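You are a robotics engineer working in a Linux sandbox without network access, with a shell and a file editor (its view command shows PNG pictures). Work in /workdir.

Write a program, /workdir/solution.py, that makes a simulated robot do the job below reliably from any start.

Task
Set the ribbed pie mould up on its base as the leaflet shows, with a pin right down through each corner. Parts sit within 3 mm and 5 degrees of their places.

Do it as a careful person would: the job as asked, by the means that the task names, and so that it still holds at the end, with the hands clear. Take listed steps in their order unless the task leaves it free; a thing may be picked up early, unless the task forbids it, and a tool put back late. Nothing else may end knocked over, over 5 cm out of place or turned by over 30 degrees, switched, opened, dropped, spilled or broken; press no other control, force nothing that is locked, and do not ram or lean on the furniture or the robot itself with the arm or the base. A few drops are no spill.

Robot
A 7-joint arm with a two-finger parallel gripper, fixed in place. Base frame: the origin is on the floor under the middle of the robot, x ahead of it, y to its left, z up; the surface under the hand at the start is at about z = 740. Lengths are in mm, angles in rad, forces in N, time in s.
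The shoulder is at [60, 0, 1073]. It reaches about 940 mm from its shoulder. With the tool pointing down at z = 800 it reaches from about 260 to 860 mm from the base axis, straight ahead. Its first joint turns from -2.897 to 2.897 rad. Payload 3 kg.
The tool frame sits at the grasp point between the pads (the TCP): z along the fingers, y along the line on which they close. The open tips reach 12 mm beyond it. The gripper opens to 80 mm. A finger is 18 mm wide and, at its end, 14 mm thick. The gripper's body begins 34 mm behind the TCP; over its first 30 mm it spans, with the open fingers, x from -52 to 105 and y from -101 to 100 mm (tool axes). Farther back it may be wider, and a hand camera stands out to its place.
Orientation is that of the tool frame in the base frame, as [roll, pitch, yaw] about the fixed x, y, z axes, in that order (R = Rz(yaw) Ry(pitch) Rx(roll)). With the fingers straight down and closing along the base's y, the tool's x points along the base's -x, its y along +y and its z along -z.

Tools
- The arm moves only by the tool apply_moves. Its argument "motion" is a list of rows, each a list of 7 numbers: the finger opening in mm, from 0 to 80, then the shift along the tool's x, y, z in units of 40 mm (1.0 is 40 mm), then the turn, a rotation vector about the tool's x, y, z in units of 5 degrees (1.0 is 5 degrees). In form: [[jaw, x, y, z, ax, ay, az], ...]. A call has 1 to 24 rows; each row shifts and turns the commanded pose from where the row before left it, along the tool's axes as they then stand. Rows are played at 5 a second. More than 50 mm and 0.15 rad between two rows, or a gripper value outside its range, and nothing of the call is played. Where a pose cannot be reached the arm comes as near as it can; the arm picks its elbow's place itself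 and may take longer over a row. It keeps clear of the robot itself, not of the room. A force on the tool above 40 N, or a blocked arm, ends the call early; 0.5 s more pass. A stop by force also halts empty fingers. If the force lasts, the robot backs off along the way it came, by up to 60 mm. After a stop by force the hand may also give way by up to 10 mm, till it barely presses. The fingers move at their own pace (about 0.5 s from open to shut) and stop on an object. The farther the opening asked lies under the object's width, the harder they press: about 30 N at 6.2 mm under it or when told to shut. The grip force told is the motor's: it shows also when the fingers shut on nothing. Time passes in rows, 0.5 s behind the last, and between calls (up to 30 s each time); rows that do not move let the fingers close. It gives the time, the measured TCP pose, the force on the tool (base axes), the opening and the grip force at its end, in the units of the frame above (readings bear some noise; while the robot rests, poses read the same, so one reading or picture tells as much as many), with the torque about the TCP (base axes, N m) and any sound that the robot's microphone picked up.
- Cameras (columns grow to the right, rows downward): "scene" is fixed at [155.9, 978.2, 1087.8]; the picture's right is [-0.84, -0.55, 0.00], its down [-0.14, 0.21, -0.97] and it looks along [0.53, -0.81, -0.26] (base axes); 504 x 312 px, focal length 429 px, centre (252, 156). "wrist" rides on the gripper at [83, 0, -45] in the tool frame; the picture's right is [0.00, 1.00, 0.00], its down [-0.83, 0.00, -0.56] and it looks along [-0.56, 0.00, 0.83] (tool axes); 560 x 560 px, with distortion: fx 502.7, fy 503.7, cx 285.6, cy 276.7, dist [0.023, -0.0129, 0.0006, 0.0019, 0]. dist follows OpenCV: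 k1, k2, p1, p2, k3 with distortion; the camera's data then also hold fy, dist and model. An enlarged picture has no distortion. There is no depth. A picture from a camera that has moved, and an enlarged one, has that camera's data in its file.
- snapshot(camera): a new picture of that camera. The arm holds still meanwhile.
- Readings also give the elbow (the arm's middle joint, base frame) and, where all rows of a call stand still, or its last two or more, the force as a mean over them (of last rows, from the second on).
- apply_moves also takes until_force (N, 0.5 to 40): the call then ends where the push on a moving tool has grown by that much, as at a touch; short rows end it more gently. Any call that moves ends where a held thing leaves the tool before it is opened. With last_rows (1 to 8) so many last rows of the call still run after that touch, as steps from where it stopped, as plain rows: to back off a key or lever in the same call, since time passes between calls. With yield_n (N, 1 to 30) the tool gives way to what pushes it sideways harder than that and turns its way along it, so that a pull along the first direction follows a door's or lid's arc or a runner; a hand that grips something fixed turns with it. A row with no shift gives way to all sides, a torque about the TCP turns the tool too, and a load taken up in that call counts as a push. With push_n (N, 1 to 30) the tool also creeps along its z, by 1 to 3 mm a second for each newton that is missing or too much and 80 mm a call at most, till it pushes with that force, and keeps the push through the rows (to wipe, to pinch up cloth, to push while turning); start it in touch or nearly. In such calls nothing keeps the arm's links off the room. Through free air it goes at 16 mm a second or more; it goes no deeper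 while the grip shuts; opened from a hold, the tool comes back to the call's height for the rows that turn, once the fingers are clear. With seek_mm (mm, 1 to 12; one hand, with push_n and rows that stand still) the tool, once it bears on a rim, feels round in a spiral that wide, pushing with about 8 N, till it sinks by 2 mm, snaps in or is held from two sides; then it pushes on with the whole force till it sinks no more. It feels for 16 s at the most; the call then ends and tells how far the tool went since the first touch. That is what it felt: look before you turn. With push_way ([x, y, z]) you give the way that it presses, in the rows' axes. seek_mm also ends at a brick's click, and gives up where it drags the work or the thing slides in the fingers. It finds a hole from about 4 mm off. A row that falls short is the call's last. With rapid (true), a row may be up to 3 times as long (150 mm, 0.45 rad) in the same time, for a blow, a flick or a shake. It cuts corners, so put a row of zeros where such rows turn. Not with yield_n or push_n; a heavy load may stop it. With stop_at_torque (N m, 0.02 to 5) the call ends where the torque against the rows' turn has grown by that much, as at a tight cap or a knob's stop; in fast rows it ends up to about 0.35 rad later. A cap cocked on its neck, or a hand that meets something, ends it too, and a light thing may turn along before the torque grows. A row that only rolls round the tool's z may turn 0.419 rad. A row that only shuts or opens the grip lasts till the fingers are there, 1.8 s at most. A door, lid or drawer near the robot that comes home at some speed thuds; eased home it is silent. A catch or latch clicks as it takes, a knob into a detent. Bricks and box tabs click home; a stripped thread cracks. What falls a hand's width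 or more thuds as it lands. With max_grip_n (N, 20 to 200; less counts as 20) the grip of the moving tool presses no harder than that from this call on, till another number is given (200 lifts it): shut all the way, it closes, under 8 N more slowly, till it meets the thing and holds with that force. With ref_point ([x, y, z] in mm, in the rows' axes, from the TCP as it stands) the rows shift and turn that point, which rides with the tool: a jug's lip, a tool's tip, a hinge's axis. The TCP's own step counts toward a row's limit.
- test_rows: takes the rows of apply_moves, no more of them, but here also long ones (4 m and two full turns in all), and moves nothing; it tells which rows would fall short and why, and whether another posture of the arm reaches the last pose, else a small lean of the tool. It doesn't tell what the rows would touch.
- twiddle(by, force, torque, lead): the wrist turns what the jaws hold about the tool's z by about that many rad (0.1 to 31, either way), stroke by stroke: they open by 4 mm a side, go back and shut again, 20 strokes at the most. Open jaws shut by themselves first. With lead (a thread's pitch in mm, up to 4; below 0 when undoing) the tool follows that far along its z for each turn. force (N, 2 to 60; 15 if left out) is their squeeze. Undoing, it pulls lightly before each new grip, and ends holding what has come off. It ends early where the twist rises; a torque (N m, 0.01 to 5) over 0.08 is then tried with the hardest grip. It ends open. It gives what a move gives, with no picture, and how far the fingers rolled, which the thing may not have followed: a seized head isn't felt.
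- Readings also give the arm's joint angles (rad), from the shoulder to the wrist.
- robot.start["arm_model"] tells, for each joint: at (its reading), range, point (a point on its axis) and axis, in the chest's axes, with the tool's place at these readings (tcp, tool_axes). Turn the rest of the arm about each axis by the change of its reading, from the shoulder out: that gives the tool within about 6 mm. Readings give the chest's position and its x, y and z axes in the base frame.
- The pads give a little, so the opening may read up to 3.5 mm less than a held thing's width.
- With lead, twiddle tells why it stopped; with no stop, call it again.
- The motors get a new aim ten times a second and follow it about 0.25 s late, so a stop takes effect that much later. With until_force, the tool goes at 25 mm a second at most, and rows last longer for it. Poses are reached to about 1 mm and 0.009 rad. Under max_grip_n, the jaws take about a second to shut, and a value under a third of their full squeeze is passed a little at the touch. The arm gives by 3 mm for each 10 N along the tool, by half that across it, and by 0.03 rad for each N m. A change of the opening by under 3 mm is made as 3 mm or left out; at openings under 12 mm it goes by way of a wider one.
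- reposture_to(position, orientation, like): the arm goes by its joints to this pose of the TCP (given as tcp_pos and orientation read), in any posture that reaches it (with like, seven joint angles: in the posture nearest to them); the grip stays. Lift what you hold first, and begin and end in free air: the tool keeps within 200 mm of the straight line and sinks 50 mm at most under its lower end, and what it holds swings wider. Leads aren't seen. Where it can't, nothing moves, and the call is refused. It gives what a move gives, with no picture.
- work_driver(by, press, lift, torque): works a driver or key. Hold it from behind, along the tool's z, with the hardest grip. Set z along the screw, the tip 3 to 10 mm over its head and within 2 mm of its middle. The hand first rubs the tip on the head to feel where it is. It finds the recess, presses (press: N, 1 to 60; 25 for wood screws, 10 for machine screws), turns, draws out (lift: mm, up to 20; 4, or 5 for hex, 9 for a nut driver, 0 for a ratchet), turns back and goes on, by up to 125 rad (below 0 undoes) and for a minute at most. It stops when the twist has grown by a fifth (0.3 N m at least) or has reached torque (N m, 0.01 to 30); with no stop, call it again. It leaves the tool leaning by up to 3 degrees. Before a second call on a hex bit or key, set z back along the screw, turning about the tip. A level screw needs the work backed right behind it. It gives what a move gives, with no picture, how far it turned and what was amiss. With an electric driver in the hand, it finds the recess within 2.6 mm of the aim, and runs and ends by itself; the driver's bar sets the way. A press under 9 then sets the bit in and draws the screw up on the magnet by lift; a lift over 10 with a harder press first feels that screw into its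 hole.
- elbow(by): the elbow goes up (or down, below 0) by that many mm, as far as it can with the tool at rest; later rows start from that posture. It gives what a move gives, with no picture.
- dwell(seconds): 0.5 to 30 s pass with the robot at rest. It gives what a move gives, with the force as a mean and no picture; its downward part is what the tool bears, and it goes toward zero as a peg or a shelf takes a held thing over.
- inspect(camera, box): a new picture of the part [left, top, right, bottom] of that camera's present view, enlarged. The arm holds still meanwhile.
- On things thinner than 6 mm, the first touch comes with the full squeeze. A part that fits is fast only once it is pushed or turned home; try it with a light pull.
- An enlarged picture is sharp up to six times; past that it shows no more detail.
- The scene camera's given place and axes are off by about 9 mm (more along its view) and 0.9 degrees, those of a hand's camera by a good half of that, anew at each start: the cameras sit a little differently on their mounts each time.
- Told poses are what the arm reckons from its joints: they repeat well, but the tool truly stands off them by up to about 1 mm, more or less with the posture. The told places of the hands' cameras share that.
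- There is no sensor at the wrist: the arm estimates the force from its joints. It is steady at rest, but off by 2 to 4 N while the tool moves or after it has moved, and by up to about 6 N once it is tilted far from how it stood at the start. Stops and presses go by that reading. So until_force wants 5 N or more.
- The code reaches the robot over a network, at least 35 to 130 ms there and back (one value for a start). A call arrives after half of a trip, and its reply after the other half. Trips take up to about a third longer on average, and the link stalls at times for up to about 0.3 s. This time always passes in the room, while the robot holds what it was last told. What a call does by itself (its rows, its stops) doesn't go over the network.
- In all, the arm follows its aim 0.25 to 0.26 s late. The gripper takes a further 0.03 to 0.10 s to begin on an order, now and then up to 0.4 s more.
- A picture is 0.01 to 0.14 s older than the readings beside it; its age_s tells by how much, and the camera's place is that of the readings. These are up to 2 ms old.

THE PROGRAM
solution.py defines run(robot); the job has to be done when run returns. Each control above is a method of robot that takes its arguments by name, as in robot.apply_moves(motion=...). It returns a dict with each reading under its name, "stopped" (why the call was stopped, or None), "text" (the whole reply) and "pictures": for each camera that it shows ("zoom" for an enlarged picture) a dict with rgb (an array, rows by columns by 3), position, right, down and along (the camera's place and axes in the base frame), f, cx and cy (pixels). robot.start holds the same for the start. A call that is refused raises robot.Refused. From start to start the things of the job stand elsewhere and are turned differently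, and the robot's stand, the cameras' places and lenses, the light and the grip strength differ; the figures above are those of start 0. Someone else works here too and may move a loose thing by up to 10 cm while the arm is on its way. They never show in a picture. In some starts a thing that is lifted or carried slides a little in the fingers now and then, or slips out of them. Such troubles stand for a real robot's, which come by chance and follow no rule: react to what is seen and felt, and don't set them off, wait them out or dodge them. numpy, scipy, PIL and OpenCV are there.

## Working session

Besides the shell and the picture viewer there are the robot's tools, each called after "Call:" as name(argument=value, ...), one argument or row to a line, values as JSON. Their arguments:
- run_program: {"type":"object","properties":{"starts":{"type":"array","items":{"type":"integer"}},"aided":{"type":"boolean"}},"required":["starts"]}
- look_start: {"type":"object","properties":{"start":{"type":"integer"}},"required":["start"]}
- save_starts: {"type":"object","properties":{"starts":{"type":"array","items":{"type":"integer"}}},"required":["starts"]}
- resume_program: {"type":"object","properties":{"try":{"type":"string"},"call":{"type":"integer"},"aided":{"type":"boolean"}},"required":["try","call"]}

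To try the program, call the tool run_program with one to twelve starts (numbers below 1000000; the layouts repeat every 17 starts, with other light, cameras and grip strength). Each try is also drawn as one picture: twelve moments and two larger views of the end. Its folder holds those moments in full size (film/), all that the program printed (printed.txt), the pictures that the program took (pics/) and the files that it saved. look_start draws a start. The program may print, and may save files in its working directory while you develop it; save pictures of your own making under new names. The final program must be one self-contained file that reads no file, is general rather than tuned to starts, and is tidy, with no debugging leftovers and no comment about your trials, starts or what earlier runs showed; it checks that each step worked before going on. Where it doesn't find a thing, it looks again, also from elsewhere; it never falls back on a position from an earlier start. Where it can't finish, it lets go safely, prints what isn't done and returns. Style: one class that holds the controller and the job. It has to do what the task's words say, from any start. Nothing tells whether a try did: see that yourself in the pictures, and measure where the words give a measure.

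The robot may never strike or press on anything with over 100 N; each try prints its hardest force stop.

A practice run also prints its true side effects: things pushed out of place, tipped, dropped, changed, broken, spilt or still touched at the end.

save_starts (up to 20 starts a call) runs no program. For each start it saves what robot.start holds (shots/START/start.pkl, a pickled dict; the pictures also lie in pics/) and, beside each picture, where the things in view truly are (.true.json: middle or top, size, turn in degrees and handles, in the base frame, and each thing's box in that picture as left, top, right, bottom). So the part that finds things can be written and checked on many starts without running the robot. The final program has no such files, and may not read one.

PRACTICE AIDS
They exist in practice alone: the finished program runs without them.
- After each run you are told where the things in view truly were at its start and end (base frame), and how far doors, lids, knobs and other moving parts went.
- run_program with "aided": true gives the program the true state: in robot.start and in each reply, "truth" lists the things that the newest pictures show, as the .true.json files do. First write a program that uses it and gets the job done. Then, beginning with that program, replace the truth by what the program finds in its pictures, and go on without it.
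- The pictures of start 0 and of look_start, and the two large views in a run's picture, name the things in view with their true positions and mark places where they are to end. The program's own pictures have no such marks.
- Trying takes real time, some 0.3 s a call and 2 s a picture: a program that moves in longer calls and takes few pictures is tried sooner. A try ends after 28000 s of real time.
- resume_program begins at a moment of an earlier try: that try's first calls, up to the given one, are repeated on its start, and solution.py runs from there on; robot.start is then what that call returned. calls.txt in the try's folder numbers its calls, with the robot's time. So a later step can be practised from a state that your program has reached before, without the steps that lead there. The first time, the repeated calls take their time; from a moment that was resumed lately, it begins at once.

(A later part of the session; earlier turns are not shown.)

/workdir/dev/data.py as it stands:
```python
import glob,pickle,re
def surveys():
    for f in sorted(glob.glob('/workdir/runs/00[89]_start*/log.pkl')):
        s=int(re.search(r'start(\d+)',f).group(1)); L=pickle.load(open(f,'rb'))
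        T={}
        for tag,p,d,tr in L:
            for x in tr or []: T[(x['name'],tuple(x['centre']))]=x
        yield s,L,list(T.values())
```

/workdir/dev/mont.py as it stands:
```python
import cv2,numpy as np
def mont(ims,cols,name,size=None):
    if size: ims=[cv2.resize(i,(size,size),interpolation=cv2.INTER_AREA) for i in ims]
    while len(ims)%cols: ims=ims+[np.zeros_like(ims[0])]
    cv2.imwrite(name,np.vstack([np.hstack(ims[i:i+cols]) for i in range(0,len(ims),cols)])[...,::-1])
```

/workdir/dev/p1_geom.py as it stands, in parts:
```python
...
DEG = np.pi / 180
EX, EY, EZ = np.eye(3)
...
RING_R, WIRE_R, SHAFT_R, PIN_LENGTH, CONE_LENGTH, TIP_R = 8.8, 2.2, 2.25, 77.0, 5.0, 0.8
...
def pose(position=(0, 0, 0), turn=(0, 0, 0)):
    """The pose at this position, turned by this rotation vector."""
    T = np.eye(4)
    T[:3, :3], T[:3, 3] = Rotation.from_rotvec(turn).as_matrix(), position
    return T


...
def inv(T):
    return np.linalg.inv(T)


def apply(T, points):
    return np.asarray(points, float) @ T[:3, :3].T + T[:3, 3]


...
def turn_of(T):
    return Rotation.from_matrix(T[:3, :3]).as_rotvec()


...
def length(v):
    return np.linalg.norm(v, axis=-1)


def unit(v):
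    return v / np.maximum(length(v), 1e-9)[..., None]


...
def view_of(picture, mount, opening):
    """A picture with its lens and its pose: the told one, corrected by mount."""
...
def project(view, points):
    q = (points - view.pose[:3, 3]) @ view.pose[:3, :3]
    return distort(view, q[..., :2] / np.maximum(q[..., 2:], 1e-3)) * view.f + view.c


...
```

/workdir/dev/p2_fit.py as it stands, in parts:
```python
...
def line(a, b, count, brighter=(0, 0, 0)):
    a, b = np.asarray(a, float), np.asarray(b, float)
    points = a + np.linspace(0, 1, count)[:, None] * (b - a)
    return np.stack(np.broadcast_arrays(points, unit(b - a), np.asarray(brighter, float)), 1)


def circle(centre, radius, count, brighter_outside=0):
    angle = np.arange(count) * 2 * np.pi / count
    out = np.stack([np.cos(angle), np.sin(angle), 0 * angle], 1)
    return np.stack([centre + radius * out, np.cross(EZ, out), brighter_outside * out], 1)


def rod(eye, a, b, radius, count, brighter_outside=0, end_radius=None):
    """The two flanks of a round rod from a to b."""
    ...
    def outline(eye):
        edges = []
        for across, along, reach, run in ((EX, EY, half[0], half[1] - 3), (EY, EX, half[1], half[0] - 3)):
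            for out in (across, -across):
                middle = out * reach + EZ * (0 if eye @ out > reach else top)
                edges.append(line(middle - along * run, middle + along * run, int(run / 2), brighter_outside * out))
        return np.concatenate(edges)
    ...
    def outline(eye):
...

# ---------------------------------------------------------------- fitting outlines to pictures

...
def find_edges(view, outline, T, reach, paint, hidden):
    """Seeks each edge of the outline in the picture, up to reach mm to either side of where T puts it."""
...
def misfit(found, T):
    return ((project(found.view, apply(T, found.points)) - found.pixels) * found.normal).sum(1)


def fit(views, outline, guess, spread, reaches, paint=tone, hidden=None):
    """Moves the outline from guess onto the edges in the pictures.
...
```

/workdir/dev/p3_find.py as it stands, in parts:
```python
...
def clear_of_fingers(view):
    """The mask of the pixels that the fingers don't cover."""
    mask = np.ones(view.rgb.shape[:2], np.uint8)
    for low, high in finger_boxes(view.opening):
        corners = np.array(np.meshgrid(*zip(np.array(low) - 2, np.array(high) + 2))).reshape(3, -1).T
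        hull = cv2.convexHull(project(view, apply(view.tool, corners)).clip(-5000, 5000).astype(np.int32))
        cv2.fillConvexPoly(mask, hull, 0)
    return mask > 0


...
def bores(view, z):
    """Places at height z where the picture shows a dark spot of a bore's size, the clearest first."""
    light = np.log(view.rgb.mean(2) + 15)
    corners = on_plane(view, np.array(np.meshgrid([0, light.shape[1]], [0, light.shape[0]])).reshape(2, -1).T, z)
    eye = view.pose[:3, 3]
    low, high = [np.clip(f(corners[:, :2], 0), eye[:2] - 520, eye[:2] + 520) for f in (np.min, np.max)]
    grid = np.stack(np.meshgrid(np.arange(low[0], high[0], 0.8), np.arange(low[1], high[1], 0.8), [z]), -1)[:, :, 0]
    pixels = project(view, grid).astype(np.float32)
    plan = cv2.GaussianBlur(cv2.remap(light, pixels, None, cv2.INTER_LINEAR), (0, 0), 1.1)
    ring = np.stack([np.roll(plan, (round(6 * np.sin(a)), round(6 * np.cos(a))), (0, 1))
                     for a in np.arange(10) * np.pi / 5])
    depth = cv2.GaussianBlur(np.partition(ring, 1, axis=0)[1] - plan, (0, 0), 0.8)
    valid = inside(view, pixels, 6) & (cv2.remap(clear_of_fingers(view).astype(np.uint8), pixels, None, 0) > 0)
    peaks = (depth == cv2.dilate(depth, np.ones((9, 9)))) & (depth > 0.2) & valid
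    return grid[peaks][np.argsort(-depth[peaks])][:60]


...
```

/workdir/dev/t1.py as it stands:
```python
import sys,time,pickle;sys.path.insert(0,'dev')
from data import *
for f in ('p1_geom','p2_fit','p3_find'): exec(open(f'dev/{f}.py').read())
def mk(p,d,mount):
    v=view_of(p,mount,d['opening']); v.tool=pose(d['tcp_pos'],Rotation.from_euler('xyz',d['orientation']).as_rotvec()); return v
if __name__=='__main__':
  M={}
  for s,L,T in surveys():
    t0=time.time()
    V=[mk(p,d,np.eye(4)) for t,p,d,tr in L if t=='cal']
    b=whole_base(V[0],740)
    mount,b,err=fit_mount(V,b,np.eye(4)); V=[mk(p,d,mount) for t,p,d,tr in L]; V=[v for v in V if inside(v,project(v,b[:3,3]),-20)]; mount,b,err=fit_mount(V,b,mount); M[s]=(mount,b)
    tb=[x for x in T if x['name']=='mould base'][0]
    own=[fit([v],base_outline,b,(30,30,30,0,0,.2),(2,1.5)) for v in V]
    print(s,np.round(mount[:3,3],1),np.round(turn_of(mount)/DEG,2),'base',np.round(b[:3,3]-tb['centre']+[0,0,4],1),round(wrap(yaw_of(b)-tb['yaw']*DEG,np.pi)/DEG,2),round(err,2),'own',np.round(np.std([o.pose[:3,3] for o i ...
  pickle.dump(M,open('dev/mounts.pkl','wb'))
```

View /workdir/pics/a.png

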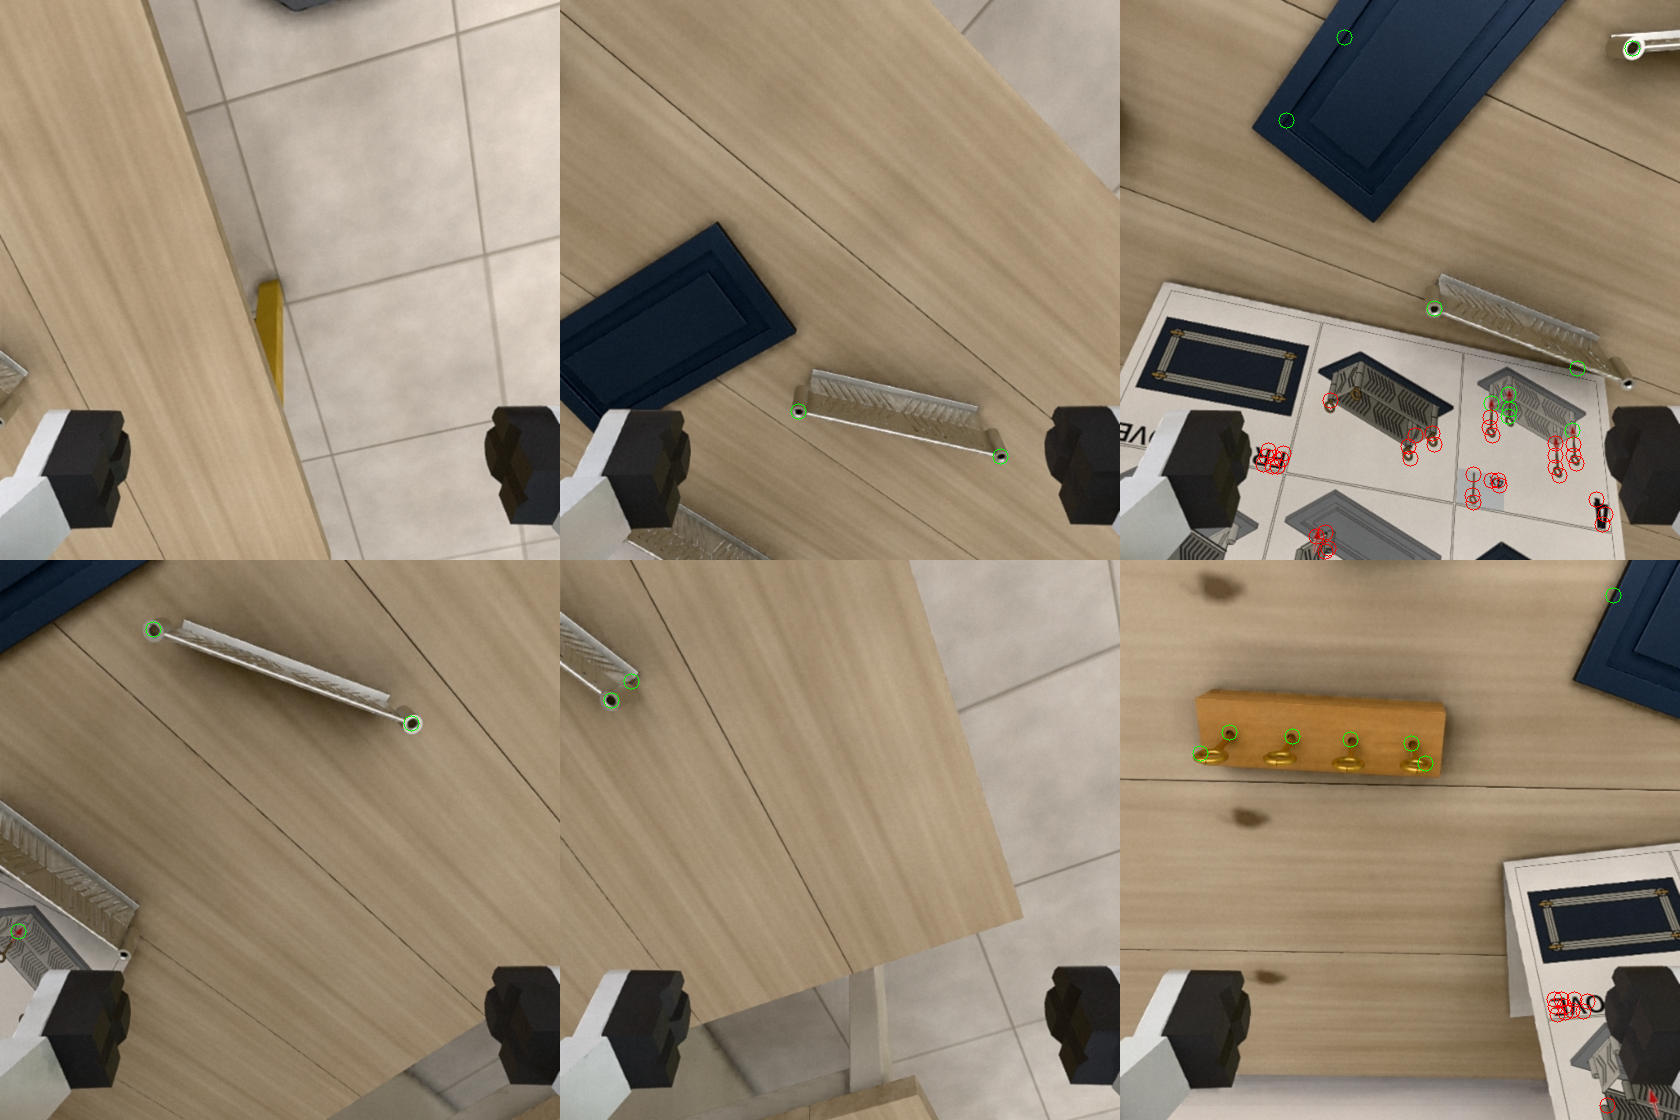

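```bash
cd /workdir; sed -i 's/(depth > 0.2) & valid/(depth > 0.12) \& valid/' dev/p3_find.py; python dev/t2.py | cut -c1-20,60-; ls runs/007_start0/pics runs/007_start0; python - <<'E'
import sys;sys.path.insert(0,'dev')
from mont import *
import glob
fs=sorted(glob.glob('runs/007_start0/pics/*.png'))[-6:]
print(fs)
mont([cv2.resize(cv2.imread(f)[...,::-1],(560,560)) for f in fs],3,'pics/a.png')
E
```

```text
119 leaf 1.00 [1. 3..4 [0.79, 0.72, 0.78, 0.68] 394 [(0.39, 'end', 499), (0.23, 'side', 21)]
120 leaf 0.99  holde, 0.79, 0.79, 0.62] 1202 [(0.33, 'side', 9), (0.29, 'end', 7)]
121 leaf 1.00 [-0.  56/1 0.4 7.7 [0.8, 0.73, 0.78, 0.75] 424 [(0.28, 'end', 8), (0.22, 'side', 6)]
122 leaf 1.00 [-1.  0.82, 0.84, 0.8, 0.89] 1572 [(0.28, 'side', 10), (0.27, 'side', 95)]
123 leaf 1.00 [-2.  0/44 0.4 5.4 [0.68, 0.71, 0.71, 0.66] 250 [(0.24, 'side', 448), (0.19, 'end', 145)]
124 leaf 1.00 [-3.   9.0 [0.79, 0.81, 0.76, 0.71] 488 [(0.35, 'side', 29), (0.33, 'side', 29)]
125 leaf 0.98 [-3.  8/2 0.4 12.2 [0.81, 0.78, 0.76, 0.81] 717 [(0.31, 'end', 11), (0.28, 'end', 10)]
126 leaf 1.00 [-1.   19.6 [0.8, 0.86, 0.82, 0.83] 1193 [(0.28, 'side', 430), (0.28, 'side', 410)]
127 leaf 1.00 [2. 0..3 [0.71, 0.71, 0.81, 0.72] 454 [(0.38, 'end', 6), (0.33, 'end', 16)]
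128 leaf 0.99  holde0.74, 0.8, 0.73, 0.75] 229 [(0.35, 'end', 15), (0.34, 'end', 15)]
129 leaf 1.00 [-2.  0.72, 0.78, 0.77, 0.74] 457 [(0.36, 'side', 12), (0.29, 'side', 11)]
130 leaf 1.00 [-1.  [0.83, 0.82, 0.76, 0.67] 965 [(0.31, 'side', 10), (0.29, 'end', 343)]
131 leaf 0.80 [3. 5.75, 0.76, 0.8, 0] 603 [(0.35, 'end', 410), (0.3, 'end', 178)]
132 leaf 1.00 [-1.  02/98 0.5 8.7 [0.73, 0.74, 0.7, 0.65] 449 [(0.26, 'side', 178), (0.26, 'end', 443)]
133 leaf 0.99 [-3.  0.81, 0.82, 0.8, 0.83] 469 [(0.42, 'end', 6), (0.4, 'end', 6)]
134 leaf 1.00 [-3.  1/43 0.4 4.4 [0.67, 0.71, 0.73, 0.71] 182 [(0.25, 'end', 9), (0.22, 'end', 366)]
135 leaf 0.99 [-2.  13/29 0.4 13.9 [0.83, 0.84, 0.8, 0.8] 756 [(0.29, 'side', 26), (0.29, 'end', 16)]
runs/007_start0:
calls.txt
film
film.png
pics
printed.txt
solution.py

runs/007_start0/pics:
000_scene.json
000_scene.png
000_wrist.json
000_wrist.png
008_wrist.json
008_wrist.png
011_wrist.json
011_wrist.png
013_wrist.json
013_wrist.png
016_wrist.json
016_wrist.png
018_wrist.json
018_wrist.png
019_zoom.json
019_zoom.png
020_zoom.json
020_zoom.png
024_scene.json
024_scene.png
['runs/007_start0/pics/013_wrist.png', 'runs/007_start0/pics/016_wrist.png', 'runs/007_start0/pics/018_wrist.png', 'runs/007_start0/pics/019_zoom.png', 'runs/007_start0/pics/020_zoom.png', 'runs/007_start0/pics/024_scene.png']
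```

View /workdir/pics/a.png

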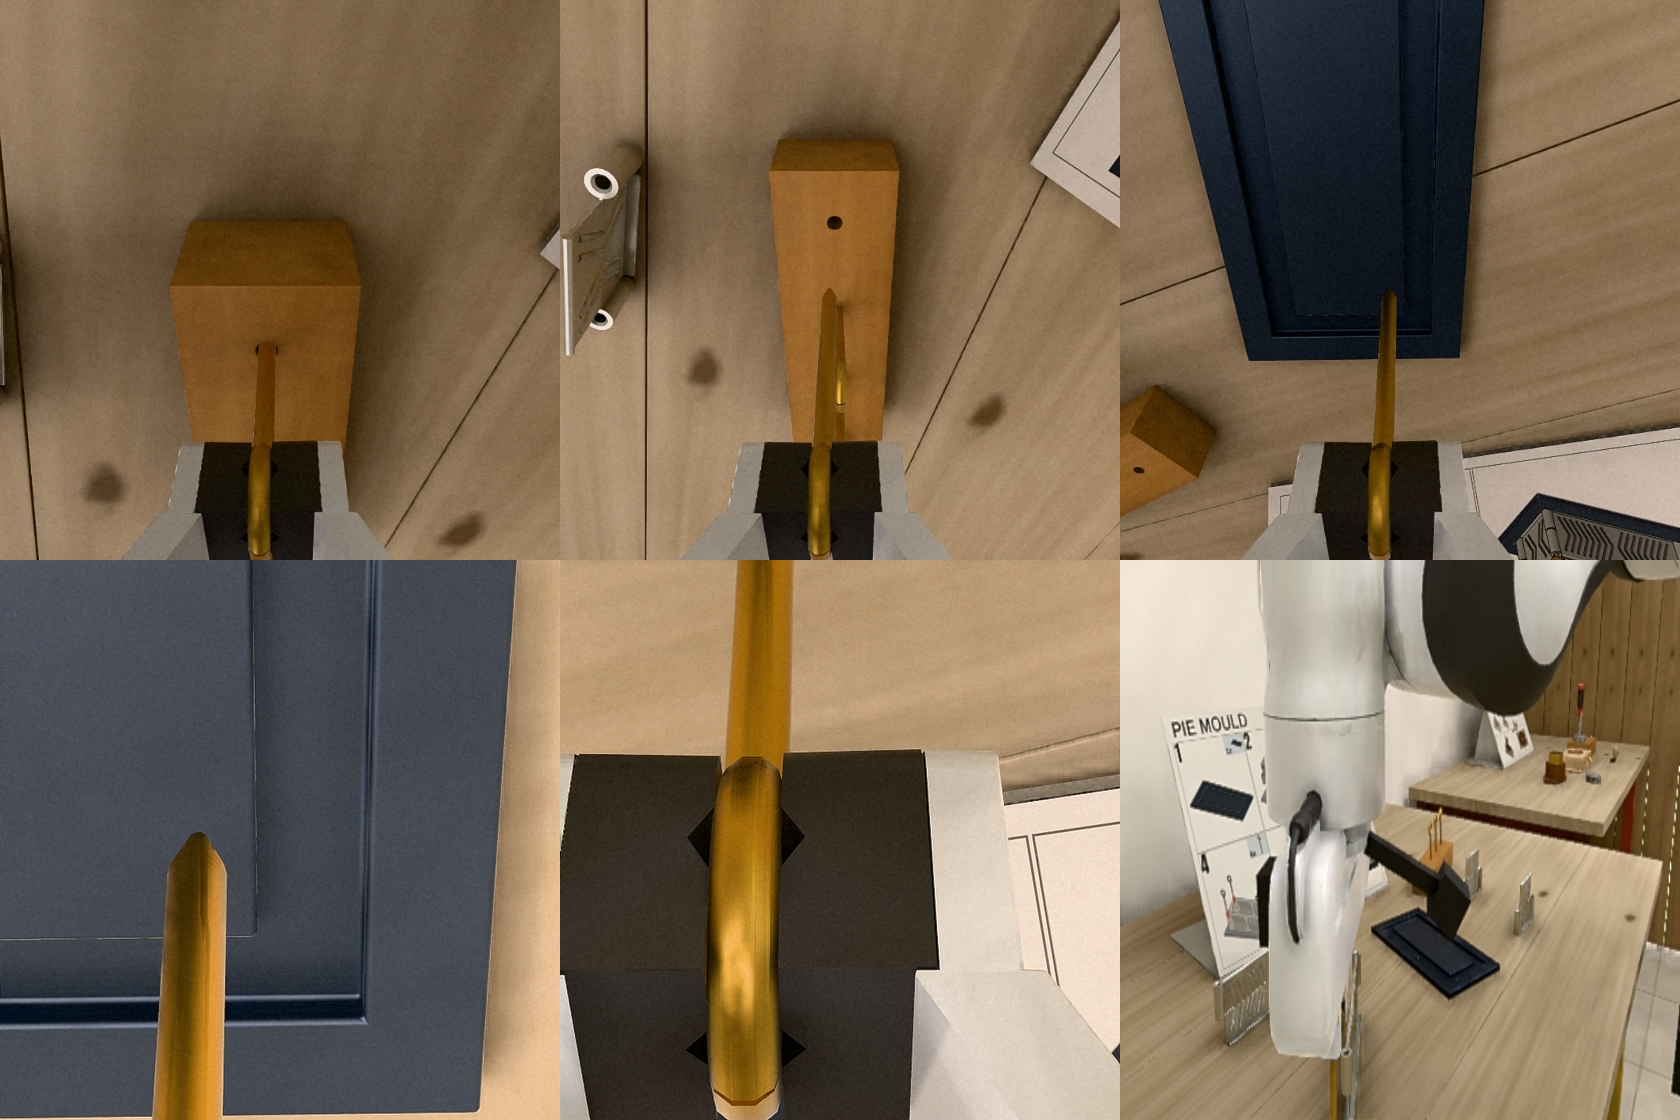

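```bash
cd /workdir; sed -i 's/(depth > 0.12) & valid/(depth > 0.2) \& valid/' dev/p3_find.py
cat > dev/t3.py <<'E'
import sys;sys.path.insert(0,'dev')
from t1 import *
from mont import *
M=pickle.load(open('dev/mounts.pkl','rb'))
for s,L,T in surveys():
    if s!=131: continue
    mount,b=M[s]
    V=[mk(p,d,mount) for t,p,d,tr in L]
    P=np.array([747.5,501,b[2,3]+60.5]); ims=[]
    for v in V[12:14]:
        c=project(v,P); print(c,v.pose[:3,3],clear_of_fingers(v)[int(c[1]),int(c[0])])
        im=v.rgb*np.where(clear_of_fingers(v),1,.6)[...,None]
        ims.append(cv2.resize(cv2.getRectSubPix(im.astype(np.uint8),(60,60),tuple(map(float,c))),(420,420),interpolation=cv2.INTER_NEAREST))
    mont(ims,2,'pics/a.png')
E
python dev/t3.py; cat runs/007_start0/pics/019_zoom.json; cat runs/007_start0/pics/018_wrist.json; cat runs/007_start0/calls.txt | cut -c1-150; tail -20 runs/007_start0/printed.txt
```

```text
[507.55217037 381.26723969] [ 573.62024196  221.86593913 1143.45575648] False
[123.62296197 392.58147789] [ 454.24456075  397.14378665 1143.64442408] False
{"position": [502.4, 289.3, 944.8], "right": [0.3602, 0.9329, 0.0033], "down": [0.7711, -0.2997, 0.5617], "along": [0.525, -0.1999, -0.8274], "f": 2011.8, "cx": 262.6, "cy": 226.9, "age_s": 0.055}{"position": [502.4, 289.3, 944.9], "right": [0.3596, 0.9331, 0.0034], "down": [0.7713, -0.2992, 0.5618], "along": [0.5252, -0.1994, -0.8273], "f": 502.7, "cx": 285.6, "cy": 276.7, "fy": 503.7, "dist": [0.023, -0.0129, 0.0006, 0.0019, 0], "model": "radial", "age_s": 0.047}1 0.1 s test_rows
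2 0.2 s test_rows
3 0.3 s test_rows
4 3.8 s apply_moves
5 6.3 s apply_moves
6 7.3 s apply_moves
7 7.5 s snapshot
8 8.7 s apply_moves
9 9.5 s apply_moves
10 9.7 s snapshot
11 11.3 s apply_moves
12 11.4 s snapshot
13 13.7 s apply_moves
14 13.8 s snapshot
15 15.8 s apply_moves
16 15.9 s snapshot
17 16.1 s inspect
18 16.2 s inspect
19 18.1 s apply_moves
20 20.1 s apply_moves
21 20.2 s snapshot
go [580. 260. 900.] -> [580.0, 259.3, 900.7] [3.14, 0.0, 2.773] F [-0.5, 0.8, 1.0] op 4.4 t 15.8 []
go [500. 500. 900.] -> [499.9, 500.6, 900.6] [3.138, -0.002, 2.779] F [-2.6, -1.0, 0.4] op 4.4 t 18.1 []
go [400. 700. 900.] -> [400.9, 699.6, 900.6] [-3.138, 0.002, -2.621] F [-0.2, 0.0, 1.2] op 4.4 t 20.1 []
Traceback (most recent call last):
  File "solution.py", line 59, in run
    e.snap('scz',[int(u-40),int(v-70),int(u+40),int(v+70)],cam='scene')
    ~~~~~~^^^^^^^^^^^^^^^^^^^^^^^^^^^^^^^^^^^^^^^^^^^^^^^^^^^^^^^^^^^^^
  File "solution.py", line 39, in snap
    d = s.r.snapshot(camera=cam) if box is None else s.r.inspect(camera=cam, box=box)
                                                     ~~~~~~~~~~~^^^^^^^^^^^^^^^^^^^^^
Refused: 351 is not a number from 0 to 312
```

View /workdir/pics/a.png

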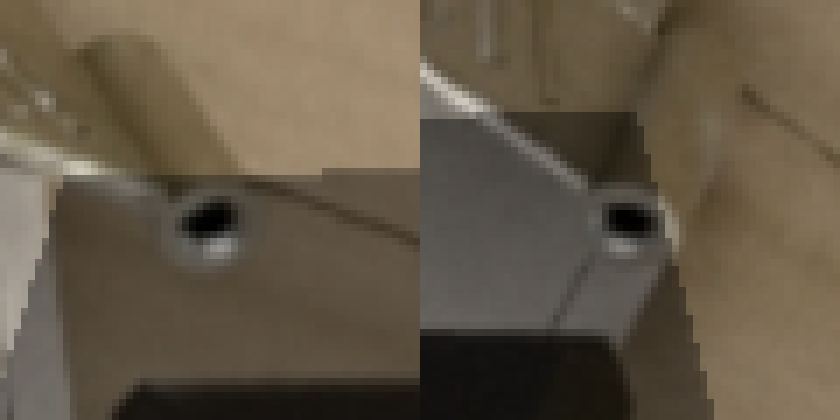

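```bash
cd /workdir; python - <<'E'
s=open('dev/p3_find.py').read()
s=s.replace("np.meshgrid(*zip(np.array(low) - 2, np.array(high) + 2))","np.meshgrid(*zip(low, high))")
open('dev/p3_find.py','w').write(s)
s=open('dev/p2_fit.py').read()
new='''def balls_outline(eye, centres, radius):
    """The silhouette of a bright body made of a close row of balls."""
    sight = unit(centres - eye)
    across = unit(np.cross(sight, EZ + 0.01 * EX))
    angle = np.arange(16)[:, None, None] * np.pi / 8
    out = (np.cos(angle) * across + np.sin(angle) * np.cross(sight, across)).reshape(-1, 3)
    points = np.tile(centres, (16, 1)) + radius * out
    miss = length(np.cross(unit(points - eye)[:, None], centres - eye))
    return np.stack([points, np.cross(np.tile(sight, (16, 1)), out), -out], 1)[miss.min(1) > radius - 0.01]


def pin_outline(eye):
    angle = np.arange(72) * np.pi / 36
    ring = balls_outline(eye, RING_R * np.stack([np.cos(angle), 0 * angle, np.sin(angle)], 1), WIRE_R)
    ring = ring[length(np.cross(unit(ring[:, 0] - eye), EZ)) * SHAFT_R * 1.3 < np.where(
        (ring[:, 0, 2] < 0), np.abs(np.cross(unit(ring[:, 0] - eye), EZ) @ eye), np.inf)]
    neck, tip = (CONE_LENGTH - PIN_LENGTH) * EZ, (TIP_R - PIN_LENGTH) * EZ
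    point = balls_outline(eye, tip + EZ * np.array([[0], [0.5]]), TIP_R)
    return np.concatenate([ring, rod(eye, -25 * EZ, neck + EZ, SHAFT_R, 30, -1),
                           rod(eye, neck - EZ, tip, SHAFT_R - (SHAFT_R - TIP_R) / (CONE_LENGTH - TIP_R), 6, -1, TIP_R),
                           point[point[:, 0, 2] < tip[2] - 0.2]])


# ---------------------------------------------------------------- fitting'''
s=s.replace("# ---------------------------------------------------------------- fitting",new,1)
open('dev/p2_fit.py','w').write(s)
E
cat > dev/t4.py <<'E'
import sys,json;sys.path.insert(0,'dev')
import t1
from t1 import *
from mont import *
x=np.load('dev/cal0.npy'); mount=pose(x[:3],x[3:6])
st=pickle.load(open('shots/0/start.pkl','rb')); v0=mk(st['pictures']['wrist'],st,np.eye(4)); TOLD=inv(v0.tool)@v0.told
def ld(n):
    p=json.load(open(n+'.json')); p['rgb']=cv2.imread(n+'.png')[...,::-1]; v=view_of(p,mount,30); return v
V=[ld('runs/007_start0/pics/'+n) for n in('018_wrist','019_zoom','020_zoom')]
tool=V[0].told@inv(TOLD)
for v in V: v.tool=tool
def draw(v,outline,T,im=None):
    im=v.rgb.astype(np.uint8).copy() if im is None else im
    for p in project(v,apply(T,outline(apply(inv(T),v.pose[:3,3]))[:,0])):
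        if np.abs(p).max()<2000: cv2.circle(im,tuple(np.int32(p*16)),12,(255,0,255),-1,cv2.LINE_AA,4)
    return im
G=tool@pose((0,0,2),(np.pi,0,0))
for vs in ([V[0]],V):
    f=fit(vs,pin_outline,G,(2,1.5,1.5,.04,.03,.02),(5,3,1.5,.7,.4),orange)
    D=inv(G)@f.pose; print(np.round(D[:3,3],2),np.round(turn_of(D)/DEG,2),f.support,np.round(f.doubt,3),apply(inv(tool)@f.pose,(0,0,-PIN_LENGTH)))
mont([draw(v,pin_outline,f.pose) for v in V],3,'pics/a.png')
E
python dev/t4.py
```

```text
[ 0.42 -0.44 -1.57] [-0.35  1.63  0.26] 0.652542372881356 [1.34  0.102 0.681 0.002 0.012 0.008] [-1.76216753  0.91274918 80.53475321]
[ 0.34 -0.49  0.66] [-0.19  0.37 -1.02] 0.5031357978301857 [1.211e+00 8.500e-02 1.247e+00 1.000e-03 1.900e-02 6.000e-03] [-0.15866566  0.74126578 78.33631428]
```

View /workdir/pics/a.png

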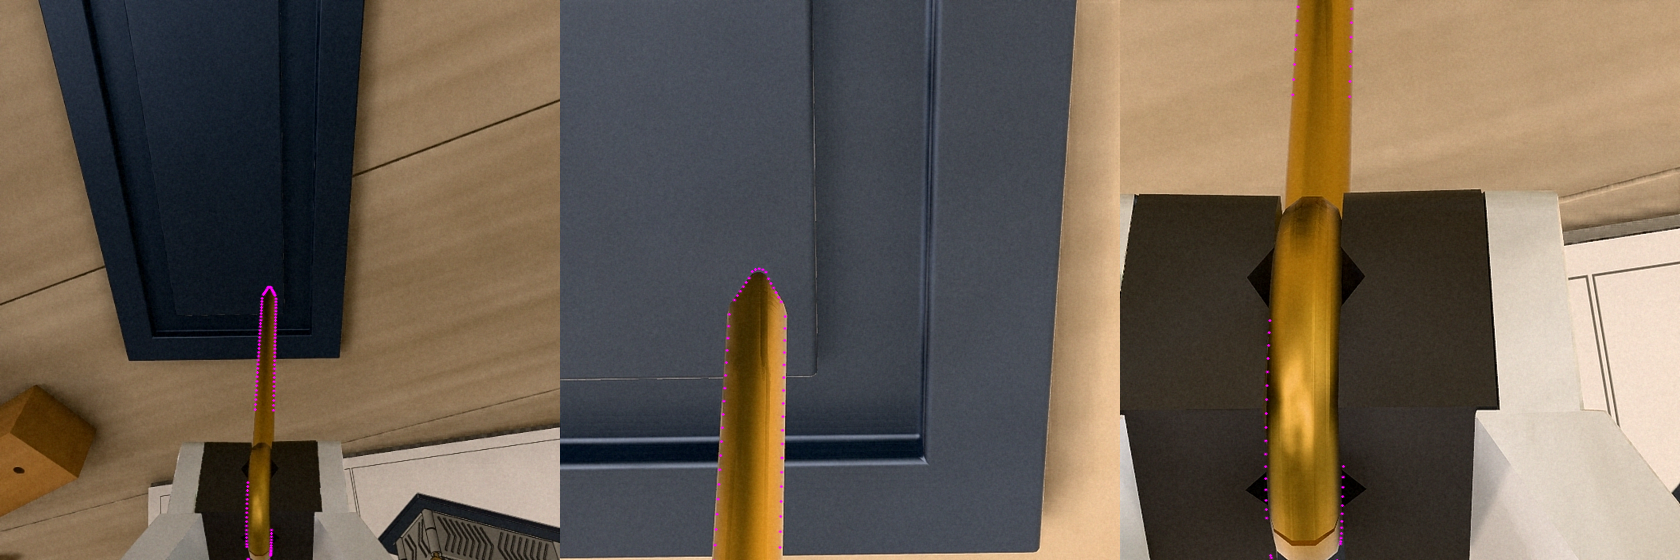

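```bash
cd /workdir; python - <<'E'
s=open('dev/p2_fit.py').read()
a=s.index('def balls_outline'); b=s.index('# ---------------------------------------------------------------- fitting')
new='''def ring_outline(eye):
    """A pin's ring, seen more or less from its face."""
    angle = np.linspace(-60, 240, 31) * DEG
    out = np.stack([np.cos(angle), 0 * angle, np.sin(angle)], 1)
    tangent = np.cross(EY, out)
    flank = unit(np.cross(tangent, RING_R * out - eye))
    return np.concatenate([np.stack([RING_R * out + WIRE_R * n, tangent, -n], 1) for n in (flank, -flank)])


def shaft_outline(eye):
    """A pin's shaft and its point."""
    neck, tip = (CONE_LENGTH - PIN_LENGTH) * EZ, (TIP_R - PIN_LENGTH) * EZ
    across = unit(np.cross(EZ, eye - tip))
    out = unit(np.cross(across, eye - tip))
    return np.concatenate([rod(eye, -25 * EZ, neck + EZ, SHAFT_R, 30, -1), rod(eye, neck, tip, SHAFT_R, 8, -1, TIP_R),
                           line(tip + TIP_R * out - 0.2 * across, tip + TIP_R * out + 0.2 * across, 5, -out)])


'''
open('dev/p2_fit.py','w').write(s[:a]+new+s[b:])
s=open('dev/t4.py').read()
s=s[:s.index('G=tool')]+'''
G=tool@pose((0,0,2),(np.pi,0,0)); print(mount[:3,3])
for r in (2.25,2.35,2.45,2.55):
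  for c in (4,5,6):
    t1.SHAFT_R=r; t1.CONE_LENGTH=c
    for vs in ([V[0]],V[1:]):
        f=fit(vs,shaft_outline,G,(.5,1.5,.2,.04,.03,0),(5,3,1.5,.7,.4),orange)
        F=[find_edges(v,shaft_outline,f.pose,.4,orange,None) for v in vs]
        e=np.concatenate([misfit(x,f.pose)/x.scale for x in F]); w=np.concatenate([x.weight for x in F])
        D=inv(G)@f.pose; print(r,c,np.round(turn_of(D)/DEG,2),round(f.support,2),np.round(np.sqrt((e*e*w).sum()/w.sum()),3),np.round(apply(inv(tool)@f.pose,(0,0,-PIN_LENGTH)),2),end=' | ')
    print()
'''
open('dev/t4.py','w').write(s)
E
python dev/t4.py
```

```text
[  6.24732469  -3.82363155 -18.56349693]
2.25 4 [-0.42  0.64 -0.  ] 0.58 0.197 [-0.92  0.98 78.99] | 2.25 4 [-0.23  0.76 -0.  ] 0.55 0.151 [-0.97  0.76 78.97] | 
2.25 5 [-0.42  0.4  -0.  ] 0.53 0.183 [-0.56  0.99 78.99] | 2.25 5 [-0.17  0.5   0.  ] 0.58 0.163 [-0.57  0.72 78.98] | 
2.25 6 [-0.53  0.05  0.  ] 0.49 0.213 [-7.00e-02  1.09e+00  7.90e+01] | 2.25 6 [-0.09  0.25  0.  ] 0.49 0.171 [-0.25  0.67 78.98] | 
2.35 4 [-0.5   0.79 -0.  ] 0.49 0.206 [-1.12  1.08 78.98] | 2.35 4 [-0.24  0.73 -0.  ] 0.59 0.103 [-1.05  0.79 78.97] | 
2.35 5 [-0.39  0.43 -0.  ] 0.44 0.212 [-0.61  1.04 78.99] | 2.35 5 [-0.16  0.45  0.  ] 0.46 0.137 [-0.63  0.76 78.98] | 
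2.35 6 [-0.54  0.19 -0.  ] 0.41 0.21 [-0.28  1.18 78.99] | 2.35 6 [-0.26  0.15 -0.  ] 0.49 0.123 [-0.2   0.85 78.98] | 
2.45 4 [-0.29  0.88  0.  ] 0.58 0.143 [-1.23  1.1  78.98] | 2.45 4 [-0.01  0.72 -0.  ] 0.72 0.119 [-1.05  0.71 78.98] | 
2.45 5 [-0.17  0.52 -0.  ] 0.54 0.17 [-0.74  1.02 78.99] | 2.45 5 [-0.01  0.54  0.  ] 0.69 0.126 [-0.76  0.71 78.98] | 
2.45 6 [-0.25  0.27 -0.  ] 0.57 0.159 [-0.37  1.12 78.99] | 2.45 6 [-0.06  0.4   0.  ] 0.64 0.114 [-0.53  0.72 78.99] | 
2.55 4 [-0.02  0.92 -0.  ] 0.65 0.177 [-1.3   0.97 78.98] | 2.55 4 [-0.18  0.7  -0.  ] 0.58 0.149 [-1.09  0.71 79.01] | 
2.55 5 [-0.   0.6  0. ] 0.6 0.194 [-0.86  0.98 78.99] | 2.55 5 [-0.18  0.68 -0.  ] 0.62 0.14 [-1.01  0.71 79.02] | 
2.55 6 [-0.01  0.35  0.  ] 0.6 0.172 [-0.5  1.  79. ] | 2.55 6 [ 0.05  0.57 -0.  ] 0.47 0.162 [-0.89  0.63 79.01] | 
```

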